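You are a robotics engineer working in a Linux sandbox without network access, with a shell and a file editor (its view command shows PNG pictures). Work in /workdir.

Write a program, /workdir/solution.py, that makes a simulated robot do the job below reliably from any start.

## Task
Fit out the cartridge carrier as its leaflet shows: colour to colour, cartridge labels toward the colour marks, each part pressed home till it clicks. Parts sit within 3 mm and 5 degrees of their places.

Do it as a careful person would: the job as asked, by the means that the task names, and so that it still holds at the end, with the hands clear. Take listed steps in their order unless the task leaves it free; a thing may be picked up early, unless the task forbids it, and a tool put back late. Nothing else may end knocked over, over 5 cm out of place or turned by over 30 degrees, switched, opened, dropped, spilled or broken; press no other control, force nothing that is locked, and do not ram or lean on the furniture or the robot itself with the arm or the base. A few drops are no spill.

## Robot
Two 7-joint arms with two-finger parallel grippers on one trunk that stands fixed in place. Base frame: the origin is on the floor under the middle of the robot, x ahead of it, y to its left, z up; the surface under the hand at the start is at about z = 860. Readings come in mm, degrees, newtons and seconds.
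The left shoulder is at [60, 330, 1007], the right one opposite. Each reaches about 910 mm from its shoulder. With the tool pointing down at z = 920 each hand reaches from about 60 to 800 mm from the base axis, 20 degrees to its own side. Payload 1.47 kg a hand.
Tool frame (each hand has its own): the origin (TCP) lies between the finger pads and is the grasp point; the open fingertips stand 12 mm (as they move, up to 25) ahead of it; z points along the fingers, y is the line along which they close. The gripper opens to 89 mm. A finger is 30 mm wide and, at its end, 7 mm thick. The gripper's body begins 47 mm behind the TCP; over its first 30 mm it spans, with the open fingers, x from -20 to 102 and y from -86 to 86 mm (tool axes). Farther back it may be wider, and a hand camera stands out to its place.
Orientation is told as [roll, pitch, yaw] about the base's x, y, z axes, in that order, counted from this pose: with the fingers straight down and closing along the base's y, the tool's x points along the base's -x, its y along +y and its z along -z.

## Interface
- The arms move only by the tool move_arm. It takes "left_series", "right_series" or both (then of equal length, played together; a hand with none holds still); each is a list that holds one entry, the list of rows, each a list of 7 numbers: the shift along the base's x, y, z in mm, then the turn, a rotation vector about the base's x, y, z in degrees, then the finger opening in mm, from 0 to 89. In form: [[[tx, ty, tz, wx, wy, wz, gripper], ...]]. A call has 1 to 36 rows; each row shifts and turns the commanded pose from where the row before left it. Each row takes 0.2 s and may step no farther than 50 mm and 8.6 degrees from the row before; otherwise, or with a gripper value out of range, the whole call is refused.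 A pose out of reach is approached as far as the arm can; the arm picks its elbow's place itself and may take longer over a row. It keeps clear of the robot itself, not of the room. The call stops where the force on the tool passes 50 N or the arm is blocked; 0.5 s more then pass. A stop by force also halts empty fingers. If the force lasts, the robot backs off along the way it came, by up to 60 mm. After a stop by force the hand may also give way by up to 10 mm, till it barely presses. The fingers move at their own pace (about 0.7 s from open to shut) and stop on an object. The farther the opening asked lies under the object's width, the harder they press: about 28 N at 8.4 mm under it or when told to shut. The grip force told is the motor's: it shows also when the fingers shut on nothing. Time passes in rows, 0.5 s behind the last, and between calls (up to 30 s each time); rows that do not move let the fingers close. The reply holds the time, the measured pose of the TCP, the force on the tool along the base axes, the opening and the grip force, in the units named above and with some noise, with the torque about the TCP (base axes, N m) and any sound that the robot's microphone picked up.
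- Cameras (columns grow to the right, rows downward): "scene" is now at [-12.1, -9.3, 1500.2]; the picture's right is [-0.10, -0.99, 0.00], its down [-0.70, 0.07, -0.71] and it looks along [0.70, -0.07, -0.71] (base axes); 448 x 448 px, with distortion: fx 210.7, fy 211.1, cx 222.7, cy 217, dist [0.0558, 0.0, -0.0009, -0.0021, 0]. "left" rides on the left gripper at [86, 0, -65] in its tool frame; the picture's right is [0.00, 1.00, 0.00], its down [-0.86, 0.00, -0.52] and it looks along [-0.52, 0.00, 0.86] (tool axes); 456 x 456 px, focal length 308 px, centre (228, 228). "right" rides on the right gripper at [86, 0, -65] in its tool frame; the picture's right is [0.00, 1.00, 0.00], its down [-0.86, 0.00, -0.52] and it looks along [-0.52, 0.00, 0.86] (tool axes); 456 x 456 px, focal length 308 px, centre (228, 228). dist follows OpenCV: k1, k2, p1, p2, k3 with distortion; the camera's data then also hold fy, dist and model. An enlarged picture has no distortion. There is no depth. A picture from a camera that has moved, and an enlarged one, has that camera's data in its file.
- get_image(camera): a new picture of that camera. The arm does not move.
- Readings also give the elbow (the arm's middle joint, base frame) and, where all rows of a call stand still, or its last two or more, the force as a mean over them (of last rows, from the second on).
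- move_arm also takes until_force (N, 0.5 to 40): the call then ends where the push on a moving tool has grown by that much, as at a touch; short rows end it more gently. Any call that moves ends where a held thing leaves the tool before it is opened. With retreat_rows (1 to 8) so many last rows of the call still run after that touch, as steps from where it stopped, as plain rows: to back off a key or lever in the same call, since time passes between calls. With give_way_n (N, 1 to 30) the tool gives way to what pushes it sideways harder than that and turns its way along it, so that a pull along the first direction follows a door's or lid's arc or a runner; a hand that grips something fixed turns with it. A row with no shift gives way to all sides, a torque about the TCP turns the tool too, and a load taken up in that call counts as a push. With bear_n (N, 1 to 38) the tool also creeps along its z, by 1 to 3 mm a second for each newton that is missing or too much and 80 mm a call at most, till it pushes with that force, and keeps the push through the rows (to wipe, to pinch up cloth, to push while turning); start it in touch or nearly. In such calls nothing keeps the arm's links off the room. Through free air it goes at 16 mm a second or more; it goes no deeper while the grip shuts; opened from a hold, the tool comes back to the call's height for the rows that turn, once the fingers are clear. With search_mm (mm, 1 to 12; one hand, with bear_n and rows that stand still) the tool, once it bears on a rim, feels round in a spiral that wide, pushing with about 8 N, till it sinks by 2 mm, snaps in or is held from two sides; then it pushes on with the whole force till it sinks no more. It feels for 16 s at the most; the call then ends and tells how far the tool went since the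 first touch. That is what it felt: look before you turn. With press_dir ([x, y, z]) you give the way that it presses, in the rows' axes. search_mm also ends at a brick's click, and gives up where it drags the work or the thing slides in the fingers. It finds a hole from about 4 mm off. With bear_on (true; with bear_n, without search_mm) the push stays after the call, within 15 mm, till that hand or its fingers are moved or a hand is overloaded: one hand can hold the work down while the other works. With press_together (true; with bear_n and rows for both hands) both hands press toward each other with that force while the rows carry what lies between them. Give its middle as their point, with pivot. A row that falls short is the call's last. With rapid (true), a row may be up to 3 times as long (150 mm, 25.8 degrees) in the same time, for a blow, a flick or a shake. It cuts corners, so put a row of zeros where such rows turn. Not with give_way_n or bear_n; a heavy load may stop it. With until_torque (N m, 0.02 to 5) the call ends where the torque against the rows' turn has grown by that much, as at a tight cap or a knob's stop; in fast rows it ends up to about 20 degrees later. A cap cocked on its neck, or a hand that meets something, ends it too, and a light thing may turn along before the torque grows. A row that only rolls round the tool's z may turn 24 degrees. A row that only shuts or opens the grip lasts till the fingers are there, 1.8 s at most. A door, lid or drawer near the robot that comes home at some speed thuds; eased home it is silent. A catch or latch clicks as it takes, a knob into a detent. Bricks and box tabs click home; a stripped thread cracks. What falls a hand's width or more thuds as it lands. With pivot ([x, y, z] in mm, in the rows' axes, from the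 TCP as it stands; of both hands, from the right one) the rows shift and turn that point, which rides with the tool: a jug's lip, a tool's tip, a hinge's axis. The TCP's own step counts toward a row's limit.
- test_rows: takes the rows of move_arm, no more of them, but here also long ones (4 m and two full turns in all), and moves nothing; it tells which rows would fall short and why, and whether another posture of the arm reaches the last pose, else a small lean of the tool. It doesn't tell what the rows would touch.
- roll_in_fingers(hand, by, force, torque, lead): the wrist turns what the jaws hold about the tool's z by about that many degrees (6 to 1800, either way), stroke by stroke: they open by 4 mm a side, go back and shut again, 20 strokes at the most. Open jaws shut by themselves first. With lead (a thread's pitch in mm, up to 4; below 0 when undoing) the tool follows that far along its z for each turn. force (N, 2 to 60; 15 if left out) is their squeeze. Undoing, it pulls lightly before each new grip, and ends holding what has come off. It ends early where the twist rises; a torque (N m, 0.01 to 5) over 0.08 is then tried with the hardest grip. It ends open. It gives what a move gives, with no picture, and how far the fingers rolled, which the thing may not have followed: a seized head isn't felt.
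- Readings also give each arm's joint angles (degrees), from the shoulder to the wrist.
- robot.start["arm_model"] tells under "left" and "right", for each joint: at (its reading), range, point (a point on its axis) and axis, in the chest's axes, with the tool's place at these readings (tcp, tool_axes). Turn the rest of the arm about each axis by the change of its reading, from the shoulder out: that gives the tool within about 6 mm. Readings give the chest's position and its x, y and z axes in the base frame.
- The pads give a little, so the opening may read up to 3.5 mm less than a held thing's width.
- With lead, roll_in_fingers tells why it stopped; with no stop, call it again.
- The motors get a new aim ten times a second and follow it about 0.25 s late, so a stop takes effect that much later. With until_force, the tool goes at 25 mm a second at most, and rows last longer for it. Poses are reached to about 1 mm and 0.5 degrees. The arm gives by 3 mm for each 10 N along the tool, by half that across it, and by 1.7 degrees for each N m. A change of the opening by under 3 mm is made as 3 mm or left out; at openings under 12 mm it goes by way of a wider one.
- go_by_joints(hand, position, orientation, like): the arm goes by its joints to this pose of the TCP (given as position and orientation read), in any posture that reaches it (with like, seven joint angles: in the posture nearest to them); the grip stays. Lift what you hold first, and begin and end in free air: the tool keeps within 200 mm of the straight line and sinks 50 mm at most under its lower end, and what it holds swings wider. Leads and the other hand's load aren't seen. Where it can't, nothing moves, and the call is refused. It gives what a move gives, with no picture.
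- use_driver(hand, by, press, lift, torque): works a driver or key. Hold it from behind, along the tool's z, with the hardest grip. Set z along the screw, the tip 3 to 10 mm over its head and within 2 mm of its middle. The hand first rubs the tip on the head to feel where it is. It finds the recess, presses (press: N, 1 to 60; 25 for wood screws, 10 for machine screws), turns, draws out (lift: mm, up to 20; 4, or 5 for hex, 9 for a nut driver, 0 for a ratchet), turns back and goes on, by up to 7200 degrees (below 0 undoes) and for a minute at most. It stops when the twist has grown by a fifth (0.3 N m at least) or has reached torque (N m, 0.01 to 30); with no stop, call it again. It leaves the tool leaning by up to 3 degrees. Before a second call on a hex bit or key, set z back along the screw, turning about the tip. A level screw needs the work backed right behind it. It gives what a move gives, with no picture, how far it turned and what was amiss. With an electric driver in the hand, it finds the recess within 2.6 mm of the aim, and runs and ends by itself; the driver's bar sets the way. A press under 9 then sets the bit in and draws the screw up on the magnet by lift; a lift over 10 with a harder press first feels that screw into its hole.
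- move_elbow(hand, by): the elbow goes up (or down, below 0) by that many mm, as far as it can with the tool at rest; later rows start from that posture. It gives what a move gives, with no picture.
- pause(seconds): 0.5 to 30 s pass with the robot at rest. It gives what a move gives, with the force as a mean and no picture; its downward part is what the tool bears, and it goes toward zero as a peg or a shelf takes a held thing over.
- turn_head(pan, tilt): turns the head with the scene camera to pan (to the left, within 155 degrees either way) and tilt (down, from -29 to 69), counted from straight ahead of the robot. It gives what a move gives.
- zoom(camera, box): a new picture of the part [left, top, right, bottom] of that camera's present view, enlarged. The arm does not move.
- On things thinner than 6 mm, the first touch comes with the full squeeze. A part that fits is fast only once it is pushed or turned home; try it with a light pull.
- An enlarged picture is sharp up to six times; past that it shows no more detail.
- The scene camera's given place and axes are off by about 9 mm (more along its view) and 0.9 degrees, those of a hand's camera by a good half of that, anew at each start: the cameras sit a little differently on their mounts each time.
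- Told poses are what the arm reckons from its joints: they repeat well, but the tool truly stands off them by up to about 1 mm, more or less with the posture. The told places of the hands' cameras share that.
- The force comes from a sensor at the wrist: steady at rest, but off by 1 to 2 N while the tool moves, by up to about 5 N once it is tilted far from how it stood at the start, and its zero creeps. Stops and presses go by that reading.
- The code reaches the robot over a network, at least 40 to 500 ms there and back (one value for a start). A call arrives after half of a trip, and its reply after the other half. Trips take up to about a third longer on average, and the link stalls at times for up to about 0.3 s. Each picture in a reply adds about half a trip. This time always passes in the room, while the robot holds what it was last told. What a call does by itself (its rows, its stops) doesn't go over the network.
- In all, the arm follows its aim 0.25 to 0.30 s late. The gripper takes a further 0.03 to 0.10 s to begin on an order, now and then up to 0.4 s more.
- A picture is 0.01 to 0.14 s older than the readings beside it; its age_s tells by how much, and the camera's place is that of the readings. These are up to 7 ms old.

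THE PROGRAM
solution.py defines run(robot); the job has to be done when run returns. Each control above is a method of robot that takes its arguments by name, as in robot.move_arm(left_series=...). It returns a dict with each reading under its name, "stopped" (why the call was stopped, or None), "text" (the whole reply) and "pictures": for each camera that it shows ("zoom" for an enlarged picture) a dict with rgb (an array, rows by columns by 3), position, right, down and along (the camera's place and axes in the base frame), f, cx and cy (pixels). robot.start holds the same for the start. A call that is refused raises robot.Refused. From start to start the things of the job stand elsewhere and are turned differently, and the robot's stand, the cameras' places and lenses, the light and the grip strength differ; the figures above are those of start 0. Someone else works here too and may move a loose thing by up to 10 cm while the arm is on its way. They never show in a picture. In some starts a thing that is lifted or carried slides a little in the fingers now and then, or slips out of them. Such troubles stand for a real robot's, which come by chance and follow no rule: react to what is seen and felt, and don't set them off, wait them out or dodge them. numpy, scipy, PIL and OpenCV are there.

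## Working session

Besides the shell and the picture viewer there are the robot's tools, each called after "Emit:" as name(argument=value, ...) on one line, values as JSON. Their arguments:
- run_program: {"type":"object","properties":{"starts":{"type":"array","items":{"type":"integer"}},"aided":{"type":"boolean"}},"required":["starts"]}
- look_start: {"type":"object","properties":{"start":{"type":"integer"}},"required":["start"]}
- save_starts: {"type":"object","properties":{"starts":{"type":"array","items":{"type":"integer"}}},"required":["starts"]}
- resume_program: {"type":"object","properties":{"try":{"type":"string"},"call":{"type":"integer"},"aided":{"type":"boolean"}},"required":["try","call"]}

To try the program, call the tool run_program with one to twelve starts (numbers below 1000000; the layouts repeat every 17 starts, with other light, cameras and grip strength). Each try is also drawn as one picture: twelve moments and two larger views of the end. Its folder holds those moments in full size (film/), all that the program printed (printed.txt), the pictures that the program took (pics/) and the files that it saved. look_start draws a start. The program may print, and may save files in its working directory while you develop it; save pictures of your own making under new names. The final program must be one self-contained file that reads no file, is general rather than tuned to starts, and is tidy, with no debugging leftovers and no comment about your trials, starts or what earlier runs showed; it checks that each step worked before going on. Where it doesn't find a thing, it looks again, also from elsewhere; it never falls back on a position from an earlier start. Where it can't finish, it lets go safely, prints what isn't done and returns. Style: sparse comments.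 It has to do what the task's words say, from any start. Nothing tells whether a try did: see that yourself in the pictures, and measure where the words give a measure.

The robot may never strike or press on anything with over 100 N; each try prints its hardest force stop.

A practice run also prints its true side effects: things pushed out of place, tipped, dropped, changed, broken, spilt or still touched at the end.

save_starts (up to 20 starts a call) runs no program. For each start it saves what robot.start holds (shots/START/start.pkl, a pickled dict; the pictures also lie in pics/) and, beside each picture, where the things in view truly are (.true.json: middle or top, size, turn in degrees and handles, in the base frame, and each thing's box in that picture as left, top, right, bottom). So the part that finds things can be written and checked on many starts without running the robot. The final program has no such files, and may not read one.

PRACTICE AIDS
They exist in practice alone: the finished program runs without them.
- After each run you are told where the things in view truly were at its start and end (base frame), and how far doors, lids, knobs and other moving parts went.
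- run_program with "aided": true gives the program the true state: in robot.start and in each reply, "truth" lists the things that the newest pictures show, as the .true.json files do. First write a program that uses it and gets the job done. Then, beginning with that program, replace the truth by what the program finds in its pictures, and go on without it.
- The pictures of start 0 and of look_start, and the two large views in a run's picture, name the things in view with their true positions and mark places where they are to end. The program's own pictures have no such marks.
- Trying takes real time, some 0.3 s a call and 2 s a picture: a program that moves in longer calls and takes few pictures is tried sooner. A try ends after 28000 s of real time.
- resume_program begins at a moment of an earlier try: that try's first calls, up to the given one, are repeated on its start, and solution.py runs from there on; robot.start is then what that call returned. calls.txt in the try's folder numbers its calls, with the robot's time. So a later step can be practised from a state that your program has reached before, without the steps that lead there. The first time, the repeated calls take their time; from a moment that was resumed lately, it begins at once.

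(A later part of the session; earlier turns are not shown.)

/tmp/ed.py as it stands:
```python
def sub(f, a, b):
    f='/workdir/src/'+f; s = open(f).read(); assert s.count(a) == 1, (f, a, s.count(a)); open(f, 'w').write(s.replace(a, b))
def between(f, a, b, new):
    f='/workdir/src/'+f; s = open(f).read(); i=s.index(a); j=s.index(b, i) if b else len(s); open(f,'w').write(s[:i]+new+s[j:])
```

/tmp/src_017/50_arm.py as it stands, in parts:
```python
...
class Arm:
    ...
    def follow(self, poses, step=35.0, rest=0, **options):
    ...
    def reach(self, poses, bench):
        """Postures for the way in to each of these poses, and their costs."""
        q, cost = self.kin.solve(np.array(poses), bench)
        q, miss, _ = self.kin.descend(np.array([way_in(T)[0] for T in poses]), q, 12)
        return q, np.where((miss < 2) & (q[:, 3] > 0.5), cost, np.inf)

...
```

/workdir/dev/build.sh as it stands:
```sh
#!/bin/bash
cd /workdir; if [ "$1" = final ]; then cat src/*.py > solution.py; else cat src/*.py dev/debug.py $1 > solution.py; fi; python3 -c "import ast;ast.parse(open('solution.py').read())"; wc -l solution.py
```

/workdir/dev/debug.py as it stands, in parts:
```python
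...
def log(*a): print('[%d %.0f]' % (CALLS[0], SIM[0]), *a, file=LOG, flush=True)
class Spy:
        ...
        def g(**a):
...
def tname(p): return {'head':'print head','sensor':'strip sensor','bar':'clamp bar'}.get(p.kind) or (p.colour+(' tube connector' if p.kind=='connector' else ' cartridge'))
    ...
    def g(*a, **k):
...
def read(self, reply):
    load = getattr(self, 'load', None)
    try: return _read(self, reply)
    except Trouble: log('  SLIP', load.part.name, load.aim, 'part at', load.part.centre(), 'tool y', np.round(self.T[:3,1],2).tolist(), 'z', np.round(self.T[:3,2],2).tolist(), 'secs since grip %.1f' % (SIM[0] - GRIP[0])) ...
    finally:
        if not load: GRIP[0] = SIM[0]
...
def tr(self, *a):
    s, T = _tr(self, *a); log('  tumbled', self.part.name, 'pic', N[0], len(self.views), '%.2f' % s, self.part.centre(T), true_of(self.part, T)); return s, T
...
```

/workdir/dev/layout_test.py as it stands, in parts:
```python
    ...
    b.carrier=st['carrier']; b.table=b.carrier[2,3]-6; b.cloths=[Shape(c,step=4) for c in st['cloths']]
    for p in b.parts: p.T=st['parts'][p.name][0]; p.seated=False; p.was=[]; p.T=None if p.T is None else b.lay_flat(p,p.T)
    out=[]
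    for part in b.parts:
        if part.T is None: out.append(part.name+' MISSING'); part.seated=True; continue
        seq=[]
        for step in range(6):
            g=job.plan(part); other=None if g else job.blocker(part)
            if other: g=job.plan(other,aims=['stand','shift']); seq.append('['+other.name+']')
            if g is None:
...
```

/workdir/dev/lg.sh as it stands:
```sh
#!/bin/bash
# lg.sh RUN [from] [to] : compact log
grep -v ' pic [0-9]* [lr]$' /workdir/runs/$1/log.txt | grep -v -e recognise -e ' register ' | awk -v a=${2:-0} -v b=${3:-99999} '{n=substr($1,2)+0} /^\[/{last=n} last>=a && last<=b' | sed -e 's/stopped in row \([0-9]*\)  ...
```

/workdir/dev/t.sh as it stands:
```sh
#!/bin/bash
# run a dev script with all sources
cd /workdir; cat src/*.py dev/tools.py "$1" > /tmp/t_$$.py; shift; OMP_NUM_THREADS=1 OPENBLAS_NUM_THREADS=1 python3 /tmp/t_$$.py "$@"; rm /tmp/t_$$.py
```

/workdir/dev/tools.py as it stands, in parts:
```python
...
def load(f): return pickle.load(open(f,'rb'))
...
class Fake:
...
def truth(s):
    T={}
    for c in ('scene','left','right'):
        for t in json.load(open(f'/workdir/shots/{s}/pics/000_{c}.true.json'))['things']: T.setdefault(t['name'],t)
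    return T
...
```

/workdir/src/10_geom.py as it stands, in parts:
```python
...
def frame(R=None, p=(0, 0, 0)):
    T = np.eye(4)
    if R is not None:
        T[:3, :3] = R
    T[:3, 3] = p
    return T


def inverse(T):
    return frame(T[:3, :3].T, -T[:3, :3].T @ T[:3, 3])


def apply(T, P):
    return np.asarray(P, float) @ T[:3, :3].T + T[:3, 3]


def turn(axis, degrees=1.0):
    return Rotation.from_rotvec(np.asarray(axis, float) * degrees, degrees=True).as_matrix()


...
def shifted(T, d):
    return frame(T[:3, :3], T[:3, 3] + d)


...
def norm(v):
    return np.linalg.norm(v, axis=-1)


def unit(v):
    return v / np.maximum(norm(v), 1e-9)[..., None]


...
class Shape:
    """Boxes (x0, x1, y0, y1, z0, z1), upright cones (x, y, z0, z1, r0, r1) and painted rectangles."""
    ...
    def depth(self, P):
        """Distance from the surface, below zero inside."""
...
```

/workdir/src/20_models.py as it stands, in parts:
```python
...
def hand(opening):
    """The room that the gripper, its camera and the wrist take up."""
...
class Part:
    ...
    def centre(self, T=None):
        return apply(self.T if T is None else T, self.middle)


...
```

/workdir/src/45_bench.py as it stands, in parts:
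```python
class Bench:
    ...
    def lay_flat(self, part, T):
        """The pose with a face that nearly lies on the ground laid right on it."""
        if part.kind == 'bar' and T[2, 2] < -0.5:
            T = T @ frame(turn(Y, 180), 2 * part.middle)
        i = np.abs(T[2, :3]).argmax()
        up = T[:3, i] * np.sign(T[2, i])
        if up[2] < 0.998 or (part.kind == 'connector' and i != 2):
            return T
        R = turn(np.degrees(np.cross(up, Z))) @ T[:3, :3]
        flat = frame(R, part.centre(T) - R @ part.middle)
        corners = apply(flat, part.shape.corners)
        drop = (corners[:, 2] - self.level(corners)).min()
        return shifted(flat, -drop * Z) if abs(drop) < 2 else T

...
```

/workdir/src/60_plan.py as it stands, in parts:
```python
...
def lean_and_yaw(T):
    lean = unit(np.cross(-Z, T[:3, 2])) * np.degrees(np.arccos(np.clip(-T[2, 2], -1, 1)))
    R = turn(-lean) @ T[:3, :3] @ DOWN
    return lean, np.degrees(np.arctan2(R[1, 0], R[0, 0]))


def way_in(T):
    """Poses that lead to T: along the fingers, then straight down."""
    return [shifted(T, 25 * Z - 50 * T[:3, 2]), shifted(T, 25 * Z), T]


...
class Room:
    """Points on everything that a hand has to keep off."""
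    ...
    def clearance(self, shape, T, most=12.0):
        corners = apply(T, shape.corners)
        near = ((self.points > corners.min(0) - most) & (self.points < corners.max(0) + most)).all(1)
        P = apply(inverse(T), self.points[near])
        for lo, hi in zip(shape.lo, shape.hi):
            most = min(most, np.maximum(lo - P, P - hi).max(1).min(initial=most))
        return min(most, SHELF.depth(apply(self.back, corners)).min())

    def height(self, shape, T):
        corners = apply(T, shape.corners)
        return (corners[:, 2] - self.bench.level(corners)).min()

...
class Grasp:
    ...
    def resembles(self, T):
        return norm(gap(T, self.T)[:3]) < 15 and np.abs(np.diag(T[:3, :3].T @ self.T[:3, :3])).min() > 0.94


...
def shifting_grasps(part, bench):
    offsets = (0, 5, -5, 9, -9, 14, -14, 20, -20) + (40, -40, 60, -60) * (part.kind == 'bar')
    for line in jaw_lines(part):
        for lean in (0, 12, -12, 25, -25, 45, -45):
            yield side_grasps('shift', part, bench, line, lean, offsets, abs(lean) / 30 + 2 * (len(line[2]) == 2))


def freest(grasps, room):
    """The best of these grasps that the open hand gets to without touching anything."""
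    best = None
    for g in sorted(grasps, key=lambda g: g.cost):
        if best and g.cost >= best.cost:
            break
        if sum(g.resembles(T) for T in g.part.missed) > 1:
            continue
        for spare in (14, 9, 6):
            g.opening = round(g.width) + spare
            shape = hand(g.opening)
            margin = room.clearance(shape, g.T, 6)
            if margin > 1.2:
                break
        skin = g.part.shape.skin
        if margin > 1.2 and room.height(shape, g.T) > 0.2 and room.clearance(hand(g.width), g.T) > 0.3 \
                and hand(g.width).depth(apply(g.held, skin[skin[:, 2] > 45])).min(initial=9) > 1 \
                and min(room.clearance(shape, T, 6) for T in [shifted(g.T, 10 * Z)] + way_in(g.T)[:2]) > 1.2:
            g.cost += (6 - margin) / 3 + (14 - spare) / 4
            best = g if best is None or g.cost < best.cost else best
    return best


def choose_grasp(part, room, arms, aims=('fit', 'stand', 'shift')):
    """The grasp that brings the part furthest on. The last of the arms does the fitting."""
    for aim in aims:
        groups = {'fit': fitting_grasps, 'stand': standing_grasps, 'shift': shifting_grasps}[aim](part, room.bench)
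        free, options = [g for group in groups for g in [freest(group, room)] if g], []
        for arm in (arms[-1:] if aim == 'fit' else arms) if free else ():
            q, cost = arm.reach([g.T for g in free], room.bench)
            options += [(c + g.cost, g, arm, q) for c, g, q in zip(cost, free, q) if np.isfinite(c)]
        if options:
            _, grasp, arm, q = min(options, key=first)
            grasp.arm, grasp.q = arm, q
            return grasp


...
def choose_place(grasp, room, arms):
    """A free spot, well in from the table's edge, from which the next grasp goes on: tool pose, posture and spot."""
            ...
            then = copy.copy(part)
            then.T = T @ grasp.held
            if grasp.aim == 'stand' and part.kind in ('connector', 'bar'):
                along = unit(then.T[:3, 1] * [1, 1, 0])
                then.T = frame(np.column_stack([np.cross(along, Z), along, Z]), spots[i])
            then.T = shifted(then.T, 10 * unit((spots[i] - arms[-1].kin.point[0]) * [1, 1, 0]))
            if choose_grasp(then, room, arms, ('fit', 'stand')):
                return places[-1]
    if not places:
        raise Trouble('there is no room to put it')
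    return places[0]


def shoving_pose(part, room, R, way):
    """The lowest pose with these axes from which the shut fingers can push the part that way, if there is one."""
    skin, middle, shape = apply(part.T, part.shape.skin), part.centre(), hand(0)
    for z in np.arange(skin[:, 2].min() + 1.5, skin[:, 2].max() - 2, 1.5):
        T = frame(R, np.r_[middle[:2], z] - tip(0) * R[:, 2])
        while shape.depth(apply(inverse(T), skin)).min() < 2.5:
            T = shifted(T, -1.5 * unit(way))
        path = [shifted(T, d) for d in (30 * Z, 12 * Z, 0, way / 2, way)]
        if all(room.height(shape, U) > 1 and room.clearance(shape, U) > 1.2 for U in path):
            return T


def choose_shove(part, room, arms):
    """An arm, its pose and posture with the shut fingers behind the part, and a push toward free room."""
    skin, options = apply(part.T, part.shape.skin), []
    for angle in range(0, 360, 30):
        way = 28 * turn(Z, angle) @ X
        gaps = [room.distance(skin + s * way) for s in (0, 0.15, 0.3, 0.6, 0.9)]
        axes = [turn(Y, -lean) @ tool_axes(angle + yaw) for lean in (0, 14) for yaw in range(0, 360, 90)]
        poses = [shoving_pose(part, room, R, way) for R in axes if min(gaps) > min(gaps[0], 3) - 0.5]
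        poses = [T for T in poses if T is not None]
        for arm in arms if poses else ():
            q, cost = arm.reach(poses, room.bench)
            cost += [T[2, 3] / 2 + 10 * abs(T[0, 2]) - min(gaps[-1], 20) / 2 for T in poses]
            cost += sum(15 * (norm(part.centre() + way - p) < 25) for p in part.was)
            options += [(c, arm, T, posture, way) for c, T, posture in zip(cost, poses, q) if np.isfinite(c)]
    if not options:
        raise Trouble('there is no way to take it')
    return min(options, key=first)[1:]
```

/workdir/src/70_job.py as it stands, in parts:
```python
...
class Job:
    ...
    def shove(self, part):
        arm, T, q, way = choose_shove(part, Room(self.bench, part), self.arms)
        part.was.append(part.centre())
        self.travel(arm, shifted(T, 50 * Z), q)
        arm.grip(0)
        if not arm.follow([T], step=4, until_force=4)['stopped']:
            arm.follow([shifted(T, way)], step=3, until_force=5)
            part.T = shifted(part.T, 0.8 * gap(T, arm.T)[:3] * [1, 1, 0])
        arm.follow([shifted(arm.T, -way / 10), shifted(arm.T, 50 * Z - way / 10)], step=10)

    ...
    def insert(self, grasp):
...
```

```bash
cd /workdir; cat > /tmp/t.py <<'E'
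job=Job(Fake(4)); b=job.bench
for run,name in (('017_start3','white bar'),('014_start10','pink connector'),('014_start0','grey connector'),('014_start6','blue connector'),('015_start11','yellow connector'),('015_start13','yellow connector'),('015_start15','grey connector')):
    fs=sorted(glob.glob(f'/workdir/runs/{run}/v*.pkl'))
    st=next(s for s in (load(f)['state'] for f in fs[14:]) if s['parts']['white bar'][0] is not None)
    b.carrier=st['carrier']; b.table=b.carrier[2,3]-6; b.cloths=[Shape(c,step=4) for c in st['cloths']]
    k=[p.name for p in b.parts].index(name); part=b.parts[k]
    for i,p in enumerate(b.parts): p.T=st['parts'][p.name][0]; p.seated=i<k
    room=Room(b,part); tr=truth(int(run.split('start')[1])).get(tname(part))
    print(run,name,apply(inverse(b.carrier),part.centre()),part.centre(),part.T[:3,2],'true',tr and tr['centre'],'carrier z',b.carrier[2,3])
    gs=[g for grp in shifting_grasps(part,b) for g in grp]; free=[g for grp in shifting_grasps(part,b) for g in [freest(grp,room)] if g]
    print('  grasps',len(gs),'free',len(free),[np.isfinite(a.reach([g.T for g in free],b)[1]).sum() for a in job.arms if free])
E
dev/t.sh /tmp/t.py
```

```text
017_start3 white bar [-128.35  -37.17    2.2 ] [ 492.37 -150.46  867.83] [-0.27  0.05  0.96] true [490.0, -152.0, 872.0] carrier z 865.5726113013127
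  grasps 36 free 0 []
014_start10 pink connector [108.78 -17.35   0.43] [679.85 -81.12 866.28] [-0.5   0.87  0.03] true [681.0, -83.0, 866.0] carrier z 865.8817367295901
  grasps 96 free 0 []
014_start0 grey connector [  69.89 -274.01    6.01] [ 690.4  -387.64  871.8 ] [-0.99  0.16 -0.01] true [689.0, -388.0, 872.0] carrier z 865.7804958496556
  grasps 94 free 0 []
014_start6 blue connector [-55.95 -71.29   6.15] [ 515.79 -135.97  871.89] [ 0.33 -0.94 -0.03] true [515.0, -136.0, 872.0] carrier z 865.726417897718
  grasps 92 free 0 []
015_start11 yellow connector [-162.53  -95.03   -1.17] [ 409.   -159.15  865.37] [-0.22  0.97 -0.03] true [408.0, -159.0, 866.0] carrier z 866.5567415829486
  grasps 32 free 0 []
015_start13 yellow connector [-168.36  -43.67   -2.05] [ 402.43 -107.92  864.11] [-0.46 -0.89 -0.02] true [402.0, -108.0, 866.0] carrier z 866.0245801106743
  grasps 24 free 0 []
015_start15 grey connector [-159.07  100.03   -0.56] [410.95  35.04 865.29] [-0.12 -0.99 -0.03] true [412.0, 35.0, 866.0] carrier z 865.7677417005516
  grasps 68 free 0 []
```

```bash
cd /workdir; cat >> /tmp/t.py <<'E'
    rows=[]
    for g in gs:
        sh=hand(round(g.width)+6); m=room.clearance(sh,g.T,6); h=room.height(sh,g.T); c=room.clearance(hand(g.width),g.T); w=min(room.clearance(sh,T,6) for T in [shifted(g.T,10*Z)]+way_in(g.T)[:2])
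        P=apply(inverse(g.T),room.points); d=sh.depth(P[norm(P)<150]); worst=apply(inverse(b.carrier),room.points[norm(P)<150][d.argmin()])
        rows.append((min(m-1.2,h-0.2,c-0.3,w-1.2),g.width,round(norm(lean_and_yaw(g.T)[0])),np.array([m,h,c,w]).round(1).tolist(),worst.round().tolist()))
    for r in sorted(rows,key=first,reverse=True)[:3:2]: print('    ',r[1:])
E
dev/t.sh /tmp/t.py | grep -v grasps | cut -c1-110; W=150 dev/lg.sh 014_start0 | grep -e 'pick.*grey conn' -e 'inspect grey conn';  W=150 dev/lg.sh 014_start6 | grep -e 'pick.*blue conn' -e 'inspect blue conn'
```

```text
017_start3 white bar [-128.35  -37.17    2.2 ] [ 492.37 -150.46  867.83] [-0.27  0.05  0.96] true [490.0, -152
     (np.float64(14.0), 20, [-1.2, -1.4, -1.2, 4.1], [-150.0, -84.0, 4.0])
     (np.float64(14.0), 20, [-1.4, -1.4, -1.1, 4.2], [-146.0, -79.0, 4.0])
014_start10 pink connector [108.78 -17.35   0.43] [679.85 -81.12 866.28] [-0.5   0.87  0.03] true [681.0, -83.
     (25, 0, [-1.4, -2.1, -1.1, 4.4], [100.0, 6.0, 4.0])
     (25, 0, [-1.4, -2.1, -1.1, 4.4], [100.0, 6.0, 4.0])
014_start0 grey connector [  69.89 -274.01    6.01] [ 690.4  -387.64  871.8 ] [-0.99  0.16 -0.01] true [689.0,
     (13, 10, [2.8, 0.6, 2.9, 6.0], [83.0, -291.0, 4.0])
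     (13, 10, [2.8, 0.6, 2.9, 6.0], [83.0, -291.0, 4.0])
014_start6 blue connector [-55.95 -71.29   6.15] [ 515.79 -135.97  871.89] [ 0.33 -0.94 -0.03] true [515.0, -1
     (25, 12, [-0.9, 0.9, -0.9, 5.6], [-43.0, -93.0, 9.0])
     (25, 0, [-1.0, 3.9, 0.3, 4.9], [-43.0, -93.0, 9.0])
015_start11 yellow connector [-162.53  -95.03   -1.17] [ 409.   -159.15  865.37] [-0.22  0.97 -0.03] true [408
     (25, 0, [0.7, 0.9, 0.7, 1.7], [-150.0, -120.0, 4.0])
     (25, 12, [-0.9, 0.9, -0.1, 2.2], [-150.0, -120.0, 4.0])
015_start13 yellow connector [-168.36  -43.67   -2.05] [ 402.43 -107.92  864.11] [-0.46 -0.89 -0.02] true [402
     (25, 0, [0.0, 0.9, 1.6, 2.1], [-150.0, -21.0, 4.0])
     (25, 12, [-1.4, 0.9, 0.5, 2.5], [-150.0, -21.0, 4.0])
015_start15 grey connector [-159.07  100.03   -0.56] [410.95  35.04 865.29] [-0.12 -0.99 -0.03] true [412.0, 3
     (13, 10, [-1.0, -0.6, -1.4, 5.2], [-150.0, 91.0, 4.0])
     (13, 10, [-1.0, -0.6, -1.4, 5.2], [-150.0, 91.0, 4.0])
[446 1068] inspect grey connector True pic 103 [ 690.7 -387.6 872.5] [-1.0, 0.2, -0.0] true-est [-1.7 -1.4 -0.5] tilt 94/92
[446 1068] pick <shift grey connector right w25 o39 at [ 690.7 -387.6 894.9] lean 0 yaw -102>
[465 1103] inspect grey connector True pic 107 [ 656.7 -308.5 872.8] [-0.3, 0.9, -0.0] true-est [-1.7 -1.5 -0.8] tilt 94/93
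[465 1103] pick <stand grey connector right w13 o27 at [ 654.2 -301.5 893.6] lean 10 yaw -70>
[485 1145] inspect grey connector True pic 111 [ 519.8 -251.9 878.3] [-0.0, 0.0, 1.0] true-est [-1.8 -0.1 -0.3] tilt 0/0
[485 1145] pick <fit grey connector right w13 o27 at [ 522.8 -251.8 893.8] lean 0 yaw -179>
[527 1223] inspect blue connector True pic 118 [ 516.7 -135.9 872. ] [0.3, -0.9, -0.1] true-est [-0.7 -0.1 -0. ] tilt 94/94
[537 1259] inspect blue connector True pic 120 [ 510.4 -117.7 878.2] [0.0, 0.0, 1.0] true-est [-0.4 -0.3 -0.2] tilt 0/0
[537 1259] pick <fit blue connector right w13 o27 at [ 507.4 -117.8 893.8] lean 0 yaw 1>
```

```bash
cd /workdir; python3 - <<'E'
import sys; sys.path.insert(0,'/tmp')
from ed import *
f='60_plan.py'
between(f, "def freest(", "def choose_grasp", '''def freest(grasps, room):
    """The best of these grasps that the open hand gets to, and can close on, without touching anything else."""
    best = None
    for g in sorted(grasps, key=lambda g: g.cost):
        if best and g.cost >= best.cost:
            break
        shut, skin = hand(round(g.width)), g.part.shape.skin
        if sum(g.resembles(T) for T in g.part.missed) > 1 or room.clearance(shut, g.T, 1) < 0.5 \\
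                or shut.depth(apply(g.held, skin[skin[:, 2] > 45])).min(initial=9) < 1:
            continue
        for spare in (14, 9, 6, 4):
            g.opening = round(g.width) + spare
            shape = hand(g.opening)
            margin = room.clearance(shape, g.T, 6)
            if margin > 1.2 and room.height(shape, g.T) > 0.2 \\
                    and all(room.clearance(shape, T, 6) > 1.2 for T in [shifted(g.T, 10 * Z)] + way_in(g.T)[:2]):
                g.cost += (6 - margin) / 3 + 10 / spare ** 1.2
                best = g if best is None or g.cost < best.cost else best
                break
    return best


''')
sub(f, "g.cost += (6 - margin) / 3 + 10 / spare ** 1.2", "g.cost += (6 - margin) / 3 + 20 / spare")
sub(f, "np.arange(skin[:, 2].min() + 1.5, skin[:, 2].max() - 2, 1.5)", "np.arange(skin[:, 2].min() + 1.5, skin[:, 2].max() - 1.5)")
sub(f, "if all(room.height(shape, U) > 1 and room.clearance(shape, U) > 1.2 for U in path):", "if all(room.height(shape, U) > 1 and room.clearance(shape, U, 2) > 0.7 for U in path):")
sub(f, "        way = 28 * turn(Z, angle) @ X\n", "        way = (20 if part.small else 28) * turn(Z, angle) @ X\n")
sub(f, "sum(15 * (norm(part.centre() + way - p) < 25) for p in part.was)", "sum(15 * (norm(part.centre() + way - p) < 0.9 * norm(way)) for p in part.was)")
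sub('70_job.py', """        if not arm.follow([T], step=4, until_force=4)['stopped']:
            arm.follow([shifted(T, way)], step=3, until_force=5)
""", """        if arm.follow([T], step=3, until_force=4)['stopped']:
            arm.follow([shifted(arm.T, 0.7 * Z)])
        if arm.T[2, 3] < T[2, 3] + 2:
            arm.follow([shifted(T, way + max(arm.T[2, 3] - T[2, 3], 0) * Z)], step=2.5, until_force=5)
""")
between('45_bench.py', "        i = np.abs(T[2, :3]).argmax()", "        flat = frame", """        i = np.abs(T[2, :3]).argmax()
        up = T[:3, i] * np.sign(T[2, i])
        if part.kind == 'connector' and abs(T[2, 2]) < 0.5:
            up = unit(Z - (T[2, 2] + 0.06) * T[:3, 2])
        if up[2] < 0.998:
            return T
        R = turn(np.degrees(np.cross(up, Z))) @ T[:3, :3]
""")
E
python3 - <<'E'
s=open('/workdir/dev/layout_test.py').read()
s=s.replace("p.T=None if p.T is None else b.lay_flat(p,p.T)\n","""p.T=None if p.T is None else b.lay_flat(p,p.T)
    tr=truth(int(run.split('start')[1]))
    for p in b.parts:
        t=tr.get(tname(p))
        if t and p.T is not None and p.kind in ('connector','bar') and norm(p.centre()-t['centre'])<8:
            if p.kind=='bar': a=unit(p.T[:3,1]*[1,1,0]); p.T=frame(np.column_stack([np.cross(a,Z),a,Z]),p.T[:3,3])
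            p.T=b.lay_flat(p,shifted(p.T,t['centre']-p.centre()))
""").replace("        seq=[]\n","        seq=[]\n        if part.kind not in ('connector','bar'): part.seated=True; continue\n")
open('/workdir/dev/layout_test.py','w').write(s)
E
(dev/t.sh dev/layout_test.py 014_start0  017_start2 017_start3 014_start4 017_start5 014_start6 015_start15 > /tmp/p1.txt 2>&1 &  dev/t.sh dev/layout_test.py 017_start8  014_start10 015_start11 015_start12 015_start13 015_start14  > /tmp/p2.txt 2>&1; wait); cat /tmp/p1.txt /tmp/p2.txt | cut -c1-420
```

```text
014_start0 28s grey connector shift-r/roll stand-r fit-r; pink connector shove[-20.   0.] stand-r fit-r
017_start2 30s blue connector shove[-20.   0.] stand-r NOPLACE
017_start3 16s 
014_start4 28s black connector shove[ 0. 20.] stand-r fit-r
017_start5 19s 
014_start6 14s 
015_start15 27s grey connector shove[-20.   0.] stand-l fit-r
017_start8 35s grey connector shift-r/roll stand-r fit-r; pink connector shove[-20.   0.] shift-l stand-l NOPLACE
014_start10 39s pink connector shove[20.  0.] stand-r fit-r
015_start11 23s pink connector shove[-20.   0.] stand-r fit-r
015_start12 32s black connector shove[20.  0.] stand-r fit-r; blue connector shift-r/roll stand-l fit-r
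015_start13 18s grey connector MISSING; blue connector shove[-17. -10.] stand-l fit-r
015_start14 33s pink connector shove[-20.   0.] stand-l fit-r; yellow connector shove[-20.   0.] stand-r fit-r
```

```bash
cd /workdir; python3 - <<'E'
import sys; sys.path.insert(0,'/tmp')
from ed import *
sub('60_plan.py', """    if not places:
        raise""", """    if not places and grasp.aim == 'stand':
        grasp.aim = 'shift'
        return choose_place(grasp, room, arms)
    if not places:
        raise""")
E
dev/build.sh dev/inject.py; cat > dev/sum.sh <<'E'
#!/bin/bash
# sum.sh NNN [regex] : troubles of a batch
for d in /workdir/runs/$1_*; do echo "== $(basename $d)"; grep -E "${2:-TROUBLE|SLIP|INJECT|REFUSED|Trace|GIVEN|\] shove|PRESS.*False}" $d/log.txt | grep -v 'slipped out\|injected slip' | sed -e 's/tool y.*secs/secs/' -e 's/TROUBLE in //' -e 's/^\[\([0-9]*\) [0-9]*\] */\1 /' -e 's/  */ /g' | cut -c1-${W:-70} | awk '{k=$0; sub(/^[0-9]* /,"",k); if(k==p){c++} else {if(c)printf " x%d", c+1; c=0; printf "%s%s", (NR>1?"; ":""), $0}; p=k} END{if(c)printf " x%d", c+1; print ""}'; done
E
chmod +x dev/sum.sh
```

```text
1907 solution.py
```

Emit:
run_program(starts=[27,28,29,30,31,32,33], aided=true)

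```text
start 27: the program ran to its end; ended at 2520 s after 973 calls; force stops 0; side effects: pc tip pink is still touched; picture: runs/020_start27/film.png
truly, at the start (base frame, mm): print head middle [689.0, 92.0, 868.0], turned 93.0 degrees; strip sensor middle [508.0, -63.0, 874.0], turned -163.0 degrees; black cartridge middle [575.0, 150.0, 879.0], turned -107.0 degrees; grey cartridge middle [474.0, -175.0, 875.0], turned 50.0 degrees; blue cartridge middle [474.0, 163.0, 875.0], turned 178.0 degrees; pink cartridge middle [640.0, 167.0, 875.0], turned -166.0 degrees; yellow cartridge middle [551.0, 61.0, 875.0], turned 98.0 degrees; black tube connector middle [457.0, -99.0, 872.0], turned -62.0 degrees; grey tube connector middle [498.0, -314.0, 872.0], turned -176.0 degrees; blue tube connector middle [512.0, -274.0, 872.0], turned -166.0 degrees; pink tube connector middle [681.0, -83.0, 866.0], turned -161.0 degrees; yellow tube connector middle [549.0, -259.0, 872.0], turned -159.0 degrees; clamp bar middle [495.0, 45.0, 872.0], turned -84.0 degrees; green job board middle [546.0, -50.0, 867.0], turned -90.0 degrees; carrier body middle [571.0, -65.0, 903.0], turned -90.0 degrees; teal t-shirt middle [558.0, 380.0, 882.0], its own corners (two of the hem, then the upper outer ends) [[507.0, 357.0, 863.0], [562.0, 386.0, 862.0], [590.0, 318.0, 861.0], [514.0, 495.0, 861.0]], the middle of its top edge [603.0, 415.0, 862.0], 22% lying open
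truly, at the end (base frame, mm): print head middle [567.0, -50.0, 878.0], turned 90.0 degrees; strip sensor middle [567.0, -142.0, 882.0], turned 90.0 degrees; black cartridge middle [567.0, -8.0, 913.0], turned -90.0 degrees; grey cartridge middle [567.0, -33.0, 913.0], turned -90.0 degrees; blue cartridge middle [567.0, -54.0, 913.0], turned -90.0 degrees; pink cartridge middle [567.0, -75.0, 913.0], turned -90.0 degrees; yellow cartridge middle [567.0, -96.0, 913.0], turned -90.0 degrees; black tube connector middle [580.0, -8.0, 943.0], turned 56.0 degrees; grey tube connector middle [580.0, -33.0, 943.0], turned 37.0 degrees; blue tube connector middle [580.0, -54.0, 943.0], turned 70.0 degrees; pink tube connector middle [636.0, 46.0, 1008.0], turned 2.0 degrees; clamp bar middle [495.0, 45.0, 872.0], turned -84.0 degrees; carrier body middle [572.0, -65.0, 903.0], turned -90.0 degrees; green job board middle [546.0, -50.0, 867.0], turned -90.0 degrees; cartridge carrier leaflet middle [832.0, 163.0, 1082.0], turned -91.0 degrees; teal t-shirt middle [558.0, 380.0, 882.0], its own corners (two of the hem, then the upper outer ends) [[507.0, 357.0, 863.0], [562.0, 386.0, 862.0], [590.0, 318.0, 861.0], [514.0, 495.0, 861.0]], the middle of its top edge [603.0, 415.0, 862.0], 22% lying open
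given up pink connector it found no way there; nothing moved
given up yellow connector it found no way there; nothing moved
given up white bar it found no way there; nothing moved
seated 10 calls 951 sim 2520.1 real 2250

start 28: the program ran to its end; ended at 6208 s after 2552 calls; force stops 0; side effects: none; picture: runs/020_start28/film.png
truly, at the start (base frame, mm): print head middle [639.0, -216.0, 874.0], turned -11.0 degrees; strip sensor middle [443.0, -223.0, 874.0], turned -144.0 degrees; black cartridge middle [611.0, 151.0, 879.0], turned -81.0 degrees; grey cartridge middle [500.0, -61.0, 875.0], turned -166.0 degrees; blue cartridge middle [461.0, 208.0, 875.0], turned 22.0 degrees; pink cartridge middle [574.0, 213.0, 875.0], turned 152.0 degrees; yellow cartridge middle [516.0, 113.0, 875.0], turned 66.0 degrees; black tube connector middle [585.0, -193.0, 872.0], turned -131.0 degrees; grey tube connector middle [504.0, -104.0, 872.0], turned 174.0 degrees; blue tube connector middle [463.0, -291.0, 872.0], turned 157.0 degrees; pink tube connector middle [406.0, -308.0, 866.0], turned -53.0 degrees; yellow tube connector middle [408.0, -159.0, 866.0], turned 167.0 degrees; clamp bar middle [459.0, -41.0, 872.0], turned -90.0 degrees; green job board middle [546.0, -50.0, 867.0], turned -90.0 degrees; carrier body middle [571.0, -65.0, 903.0], turned -90.0 degrees; teal t-shirt middle [558.0, 380.0, 882.0], its own corners (two of the hem, then the upper outer ends) [[507.0, 357.0, 863.0], [562.0, 386.0, 862.0], [590.0, 318.0, 861.0], [514.0, 495.0, 861.0]], the middle of its top edge [603.0, 415.0, 862.0], 22% lying open
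truly, at the end (base frame, mm): strip sensor middle [567.0, -124.0, 883.0], turned 90.0 degrees; black cartridge middle [568.0, 9.0, 921.0], turned -91.0 degrees; grey cartridge middle [568.0, -16.0, 920.0], turned -91.0 degrees; blue cartridge middle [568.0, -37.0, 919.0], turned -91.0 degrees; pink cartridge middle [567.0, -59.0, 918.0], turned -91.0 degrees; yellow cartridge middle [567.0, -79.0, 916.0], turned -91.0 degrees; blue tube connector middle [655.0, -59.0, 872.0], turned 23.0 degrees; pink tube connector middle [406.0, -308.0, 866.0], turned -53.0 degrees; clamp bar middle [356.0, -11.0, 873.0], turned -169.0 degrees; teal t-shirt middle [558.0, 380.0, 882.0], its own corners (two of the hem, then the upper outer ends) [[507.0, 357.0, 863.0], [562.0, 386.0, 862.0], [590.0, 318.0, 861.0], [514.0, 495.0, 861.0]], the middle of its top edge [603.0, 415.0, 862.0], 22% lying open; folded teal t-shirt middle [561.0, -494.0, 891.0], turned -89.0 degrees; folded teal t-shirt middle [571.0, -490.0, 870.0], turned -91.0 degrees
given up grey connector it does not go home
given up blue connector None
given up pink connector None
given up yellow connector it does not go home
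given up white bar it is not where it was
seated 8 calls 2552 sim 6208.1 real 5473

start 29: the program ran to its end; ended at 2720 s after 1051 calls; force stops 0; side effects: none; picture: runs/020_start29/film.png
truly, at the start (base frame, mm): print head middle [585.0, -246.0, 874.0], turned -73.0 degrees; strip sensor middle [623.0, -336.0, 874.0], turned 91.0 degrees; black cartridge middle [562.0, 220.0, 879.0], turned -102.0 degrees; grey cartridge middle [544.0, 165.0, 875.0], turned -139.0 degrees; blue cartridge middle [491.0, 147.0, 875.0], turned -54.0 degrees; pink cartridge middle [573.0, 88.0, 875.0], turned -99.0 degrees; yellow cartridge middle [641.0, 80.0, 875.0], turned -167.0 degrees; black tube connector middle [684.0, -188.0, 866.0], turned -156.0 degrees; grey tube connector middle [633.0, -206.0, 872.0], turned 97.0 degrees; blue tube connector middle [440.0, -80.0, 872.0], turned 35.0 degrees; pink tube connector middle [521.0, -249.0, 872.0], turned -18.0 degrees; yellow tube connector middle [439.0, 52.0, 872.0], turned -92.0 degrees; clamp bar middle [514.0, -82.0, 872.0], turned -91.0 degrees; carrier body middle [571.0, -65.0, 903.0], turned -90.0 degrees; green job board middle [546.0, -50.0, 867.0], turned -90.0 degrees
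truly, at the end (base frame, mm): print head middle [566.0, -49.0, 878.0], turned 90.0 degrees; strip sensor middle [566.0, -141.0, 882.0], turned 91.0 degrees; black cartridge middle [566.0, -7.0, 913.0], turned -90.0 degrees; grey cartridge middle [566.0, -32.0, 913.0], turned -90.0 degrees; blue cartridge middle [566.0, -53.0, 913.0], turned -90.0 degrees; pink cartridge middle [566.0, -74.0, 913.0], turned -90.0 degrees; yellow cartridge middle [566.0, -95.0, 913.0], turned -90.0 degrees; black tube connector middle [579.0, -7.0, 943.0], turned -19.0 degrees; grey tube connector middle [579.0, -32.0, 943.0], turned 34.0 degrees; blue tube connector middle [579.0, -53.0, 943.0], turned -26.0 degrees; pink tube connector middle [579.0, -74.0, 943.0], turned -115.0 degrees; yellow tube connector middle [579.0, -95.0, 943.0], turned -91.0 degrees; clamp bar middle [554.0, -49.0, 937.0], turned 90.0 degrees; teal t-shirt middle [558.0, 380.0, 882.0], its own corners (two of the hem, then the upper outer ends) [[507.0, 357.0, 863.0], [562.0, 386.0, 862.0], [590.0, 318.0, 861.0], [514.0, 495.0, 861.0]], the middle of its top edge [603.0, 415.0, 862.0], 22% lying open; folded teal t-shirt middle [561.0, -494.0, 891.0], turned -89.0 degrees; folded teal t-shirt middle [571.0, -490.0, 870.0], turned -91.0 degrees
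seated 13 calls 1051 sim 2720.0 real 2323

start 30: the program ran to its end; ended at 1038 s after 485 calls; force stops 0; side effects: pc sensor is still touched; picture: runs/020_start30/film.png
truly, at the start (base frame, mm): print head middle [474.0, -287.0, 874.0], turned -24.0 degrees; strip sensor middle [646.0, -122.0, 874.0], turned 140.0 degrees; black cartridge middle [643.0, -17.0, 892.0], turned -27.0 degrees; grey cartridge middle [472.0, -170.0, 875.0], turned -89.0 degrees; blue cartridge middle [487.0, 91.0, 875.0], turned 55.0 degrees; pink cartridge middle [538.0, 237.0, 875.0], turned -72.0 degrees; yellow cartridge middle [579.0, 144.0, 875.0], turned -17.0 degrees; black tube connector middle [682.0, -320.0, 866.0], turned 151.0 degrees; grey tube connector middle [544.0, -233.0, 872.0], turned -53.0 degrees; blue tube connector middle [402.0, -215.0, 866.0], turned -81.0 degrees; pink tube connector middle [501.0, -124.0, 872.0], turned -164.0 degrees; yellow tube connector middle [402.0, -108.0, 866.0], turned 179.0 degrees; clamp bar middle [468.0, -50.0, 872.0], turned -90.0 degrees; green job board middle [546.0, -50.0, 867.0], turned -90.0 degrees; carrier body middle [571.0, -65.0, 903.0], turned -90.0 degrees; teal t-shirt middle [558.0, 380.0, 882.0], its own corners (two of the hem, then the upper outer ends) [[507.0, 357.0, 863.0], [562.0, 386.0, 862.0], [590.0, 318.0, 861.0], [514.0, 495.0, 861.0]], the middle of its top edge [603.0, 415.0, 862.0], 22% lying open
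truly, at the end (base frame, mm): print head middle [566.0, -50.0, 878.0], turned 90.0 degrees; strip sensor middle [641.0, -121.0, 1010.0], turned 124.0 degrees; black cartridge middle [643.0, -17.0, 892.0], turned -26.0 degrees; grey cartridge middle [472.0, -170.0, 875.0], turned -84.0 degrees; blue cartridge middle [487.0, 91.0, 875.0], turned 53.0 degrees; pink cartridge middle [538.0, 237.0, 875.0], turned -67.0 degrees; yellow cartridge middle [579.0, 144.0, 875.0], turned -14.0 degrees; grey tube connector middle [545.0, -232.0, 872.0], turned 11.0 degrees; blue tube connector middle [402.0, -215.0, 866.0], turned -81.0 degrees; pink tube connector middle [501.0, -123.0, 872.0], turned 132.0 degrees; yellow tube connector middle [402.0, -108.0, 866.0], turned 179.0 degrees; clamp bar middle [468.0, -50.0, 872.0], turned -90.0 degrees; carrier body middle [571.0, -65.0, 903.0], turned -90.0 degrees; green job board middle [546.0, -50.0, 867.0], turned -90.0 degrees; reservoir set leaflet middle [831.0, -275.0, 1082.0], turned -90.0 degrees; folded teal t-shirt middle [561.0, -495.0, 891.0], turned -89.0 degrees
given up orange sensor it found no way there; nothing moved
given up black cartridge it found no way there; nothing moved
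given up grey cartridge it found no way there; nothing moved
given up blue cartridge it found no way there; nothing moved
given up pink cartridge it found no way there; nothing moved
given up yellow cartridge it found no way there; nothing moved
given up black connector it found no way there; nothing moved
given up grey connector it found no way there; nothing moved
given up blue connector it found no way there; nothing moved
given up pink connector it found no way there; nothing moved
given up yellow connector it found no way there; nothing moved
given up white bar it found no way there; nothing moved
seated 1 calls 374 sim 1037.7 real 1132

start 31: the program ran to its end; ended at 2912 s after 1102 calls; force stops 0; side effects: none; picture: runs/020_start31/film.png
truly, at the start (base frame, mm): print head middle [692.0, -269.0, 874.0], turned -56.0 degrees; strip sensor middle [500.0, -286.0, 874.0], turned -169.0 degrees; black cartridge middle [553.0, -150.0, 879.0], turned 1.0 degrees; grey cartridge middle [505.0, 63.0, 875.0], turned -3.0 degrees; blue cartridge middle [509.0, 135.0, 875.0], turned 46.0 degrees; pink cartridge middle [578.0, 15.0, 875.0], turned -45.0 degrees; yellow cartridge middle [531.0, -70.0, 875.0], turned -101.0 degrees; black tube connector middle [707.0, -79.0, 873.0], turned 154.0 degrees; grey tube connector middle [458.0, -243.0, 866.0], turned -150.0 degrees; blue tube connector middle [641.0, -319.0, 872.0], turned -8.0 degrees; pink tube connector middle [457.0, -180.0, 866.0], turned 171.0 degrees; yellow tube connector middle [705.0, -359.0, 872.0], turned -50.0 degrees; clamp bar middle [640.0, 103.0, 872.0], turned 3.0 degrees; green job board middle [596.0, -100.0, 867.0], turned -90.0 degrees; carrier body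 middle [621.0, -115.0, 903.0], turned -90.0 degrees; teal t-shirt middle [608.0, 330.0, 882.0], its own corners (two of the hem, then the upper outer ends) [[557.0, 307.0, 863.0], [612.0, 336.0, 862.0], [640.0, 268.0, 861.0], [564.0, 445.0, 861.0]], the middle of its top edge [653.0, 365.0, 862.0], 22% lying open
truly, at the end (base frame, mm): strip sensor middle [617.0, -191.0, 882.0], turned 90.0 degrees; black cartridge middle [617.0, -57.0, 913.0], turned -90.0 degrees; grey cartridge middle [617.0, -82.0, 913.0], turned -90.0 degrees; blue cartridge middle [617.0, -103.0, 913.0], turned -90.0 degrees; pink cartridge middle [617.0, -124.0, 913.0], turned -90.0 degrees; yellow cartridge middle [617.0, -145.0, 913.0], turned -90.0 degrees; grey tube connector middle [630.0, -82.0, 943.0], turned -21.0 degrees; blue tube connector middle [630.0, -103.0, 943.0], turned 19.0 degrees; pink tube connector middle [630.0, -124.0, 943.0], turned 151.0 degrees; yellow tube connector middle [630.0, -145.0, 943.0], turned 87.0 degrees; clamp bar middle [605.0, -99.0, 937.0], turned -90.0 degrees; teal t-shirt middle [608.0, 330.0, 882.0], its own corners (two of the hem, then the upper outer ends) [[557.0, 307.0, 863.0], [612.0, 336.0, 862.0], [640.0, 268.0, 861.0], [564.0, 445.0, 861.0]], the middle of its top edge [653.0, 365.0, 862.0], 22% lying open; folded teal t-shirt middle [611.0, -544.0, 891.0], turned -89.0 degrees; folded teal t-shirt middle [621.0, -540.0, 870.0], turned -91.0 degrees
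seated 13 calls 1102 sim 2911.9 real 2335

start 32: the program ran to its end; ended at 2474 s after 982 calls; force stops 0; side effects: none; picture: runs/020_start32/film.png
truly, at the start (base frame, mm): print head middle [493.0, -323.0, 874.0], turned -105.0 degrees; strip sensor middle [690.0, -100.0, 868.0], turned -136.0 degrees; black cartridge middle [575.0, 140.0, 879.0], turned -50.0 degrees; grey cartridge middle [460.0, 98.0, 875.0], turned -100.0 degrees; blue cartridge middle [505.0, 166.0, 875.0], turned -105.0 degrees; pink cartridge middle [601.0, 210.0, 892.0], turned -95.0 degrees; yellow cartridge middle [601.0, 90.0, 892.0], turned -90.0 degrees; black tube connector middle [453.0, -315.0, 872.0], turned -54.0 degrees; grey tube connector middle [412.0, 35.0, 866.0], turned 179.0 degrees; blue tube connector middle [572.0, -336.0, 872.0], turned -164.0 degrees; pink tube connector middle [636.0, -50.0, 872.0], turned -72.0 degrees; yellow tube connector middle [501.0, 9.0, 872.0], turned 136.0 degrees; clamp bar middle [471.0, -116.0, 872.0], turned -65.0 degrees; folded teal t-shirt middle [561.0, -494.0, 891.0], turned -89.0 degrees; folded teal t-shirt middle [571.0, -490.0, 870.0], turned -91.0 degrees; green job board middle [546.0, -50.0, 867.0], turned -90.0 degrees
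truly, at the end (base frame, mm): strip sensor middle [567.0, -142.0, 882.0], turned 90.0 degrees; black cartridge middle [567.0, -7.0, 913.0], turned -90.0 degrees; grey cartridge middle [567.0, -32.0, 913.0], turned -90.0 degrees; blue cartridge middle [567.0, -53.0, 913.0], turned -90.0 degrees; pink cartridge middle [567.0, -74.0, 913.0], turned -90.0 degrees; yellow cartridge middle [567.0, -95.0, 913.0], turned -90.0 degrees; grey tube connector middle [580.0, -32.0, 944.0], turned 169.0 degrees; pink tube connector middle [580.0, -74.0, 943.0], turned -151.0 degrees; yellow tube connector middle [580.0, -95.0, 943.0], turned -20.0 degrees; clamp bar middle [555.0, -50.0, 937.0], turned -90.0 degrees; teal t-shirt middle [558.0, 380.0, 882.0], its own corners (two of the hem, then the upper outer ends) [[507.0, 357.0, 863.0], [562.0, 386.0, 862.0], [590.0, 318.0, 861.0], [514.0, 495.0, 861.0]], the middle of its top edge [603.0, 415.0, 862.0], 22% lying open; folded teal t-shirt middle [561.0, -494.0, 891.0], turned -89.0 degrees; folded teal t-shirt middle [571.0, -490.0, 870.0], turned -91.0 degrees
seated 13 calls 982 sim 2473.4 real 2148

start 33: the program ran to its end; ended at 4548 s after 1730 calls; force stops 0; side effects: none; picture: runs/020_start33/film.png
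truly, at the start (base frame, mm): print head middle [644.0, -281.0, 874.0], turned 83.0 degrees; strip sensor middle [485.0, -289.0, 874.0], turned 47.0 degrees; black cartridge middle [490.0, -78.0, 879.0], turned -156.0 degrees; grey cartridge middle [526.0, 79.0, 875.0], turned 68.0 degrees; blue cartridge middle [613.0, 151.0, 875.0], turned -73.0 degrees; pink cartridge middle [575.0, 215.0, 875.0], turned -170.0 degrees; yellow cartridge middle [471.0, 139.0, 875.0], turned 107.0 degrees; black tube connector middle [440.0, -191.0, 872.0], turned -10.0 degrees; grey tube connector middle [632.0, -342.0, 872.0], turned 84.0 degrees; blue tube connector middle [493.0, -340.0, 872.0], turned 49.0 degrees; pink tube connector middle [508.0, -228.0, 872.0], turned -79.0 degrees; yellow tube connector middle [478.0, 84.0, 872.0], turned 54.0 degrees; clamp bar middle [643.0, -19.0, 872.0], turned -99.0 degrees; green job board middle [546.0, -50.0, 867.0], turned -90.0 degrees; carrier body middle [571.0, -65.0, 903.0], turned -90.0 degrees; teal t-shirt middle [558.0, 380.0, 882.0], its own corners (two of the hem, then the upper outer ends) [[507.0, 357.0, 863.0], [562.0, 386.0, 862.0], [590.0, 318.0, 861.0], [514.0, 495.0, 861.0]], the middle of its top edge [603.0, 415.0, 862.0], 22% lying open
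truly, at the end (base frame, mm): strip sensor middle [567.0, -142.0, 882.0], turned -90.0 degrees; black cartridge middle [566.0, -8.0, 913.0], turned -90.0 degrees; grey cartridge middle [567.0, -33.0, 913.0], turned -90.0 degrees; blue cartridge middle [567.0, -53.0, 914.0], turned -90.0 degrees; pink cartridge middle [566.0, -97.0, 913.0], turned -89.0 degrees; yellow cartridge middle [377.0, -110.0, 886.0], turned -1.0 degrees; clamp bar middle [310.0, 71.0, 867.0], turned 146.0 degrees; teal t-shirt middle [558.0, 380.0, 882.0], its own corners (two of the hem, then the upper outer ends) [[507.0, 357.0, 863.0], [562.0, 386.0, 862.0], [590.0, 318.0, 861.0], [514.0, 495.0, 861.0]], the middle of its top edge [603.0, 415.0, 862.0], 22% lying open; folded teal t-shirt middle [561.0, -494.0, 891.0], turned -89.0 degrees; folded teal t-shirt middle [571.0, -490.0, 870.0], turned -91.0 degrees
given up amber head it is not where it was
given up pink cartridge there is no way to take it
given up yellow cartridge the arm falls short
given up pink connector it does not go home
given up white bar None
seated 8 calls 1730 sim 4548.2 real 4118
```

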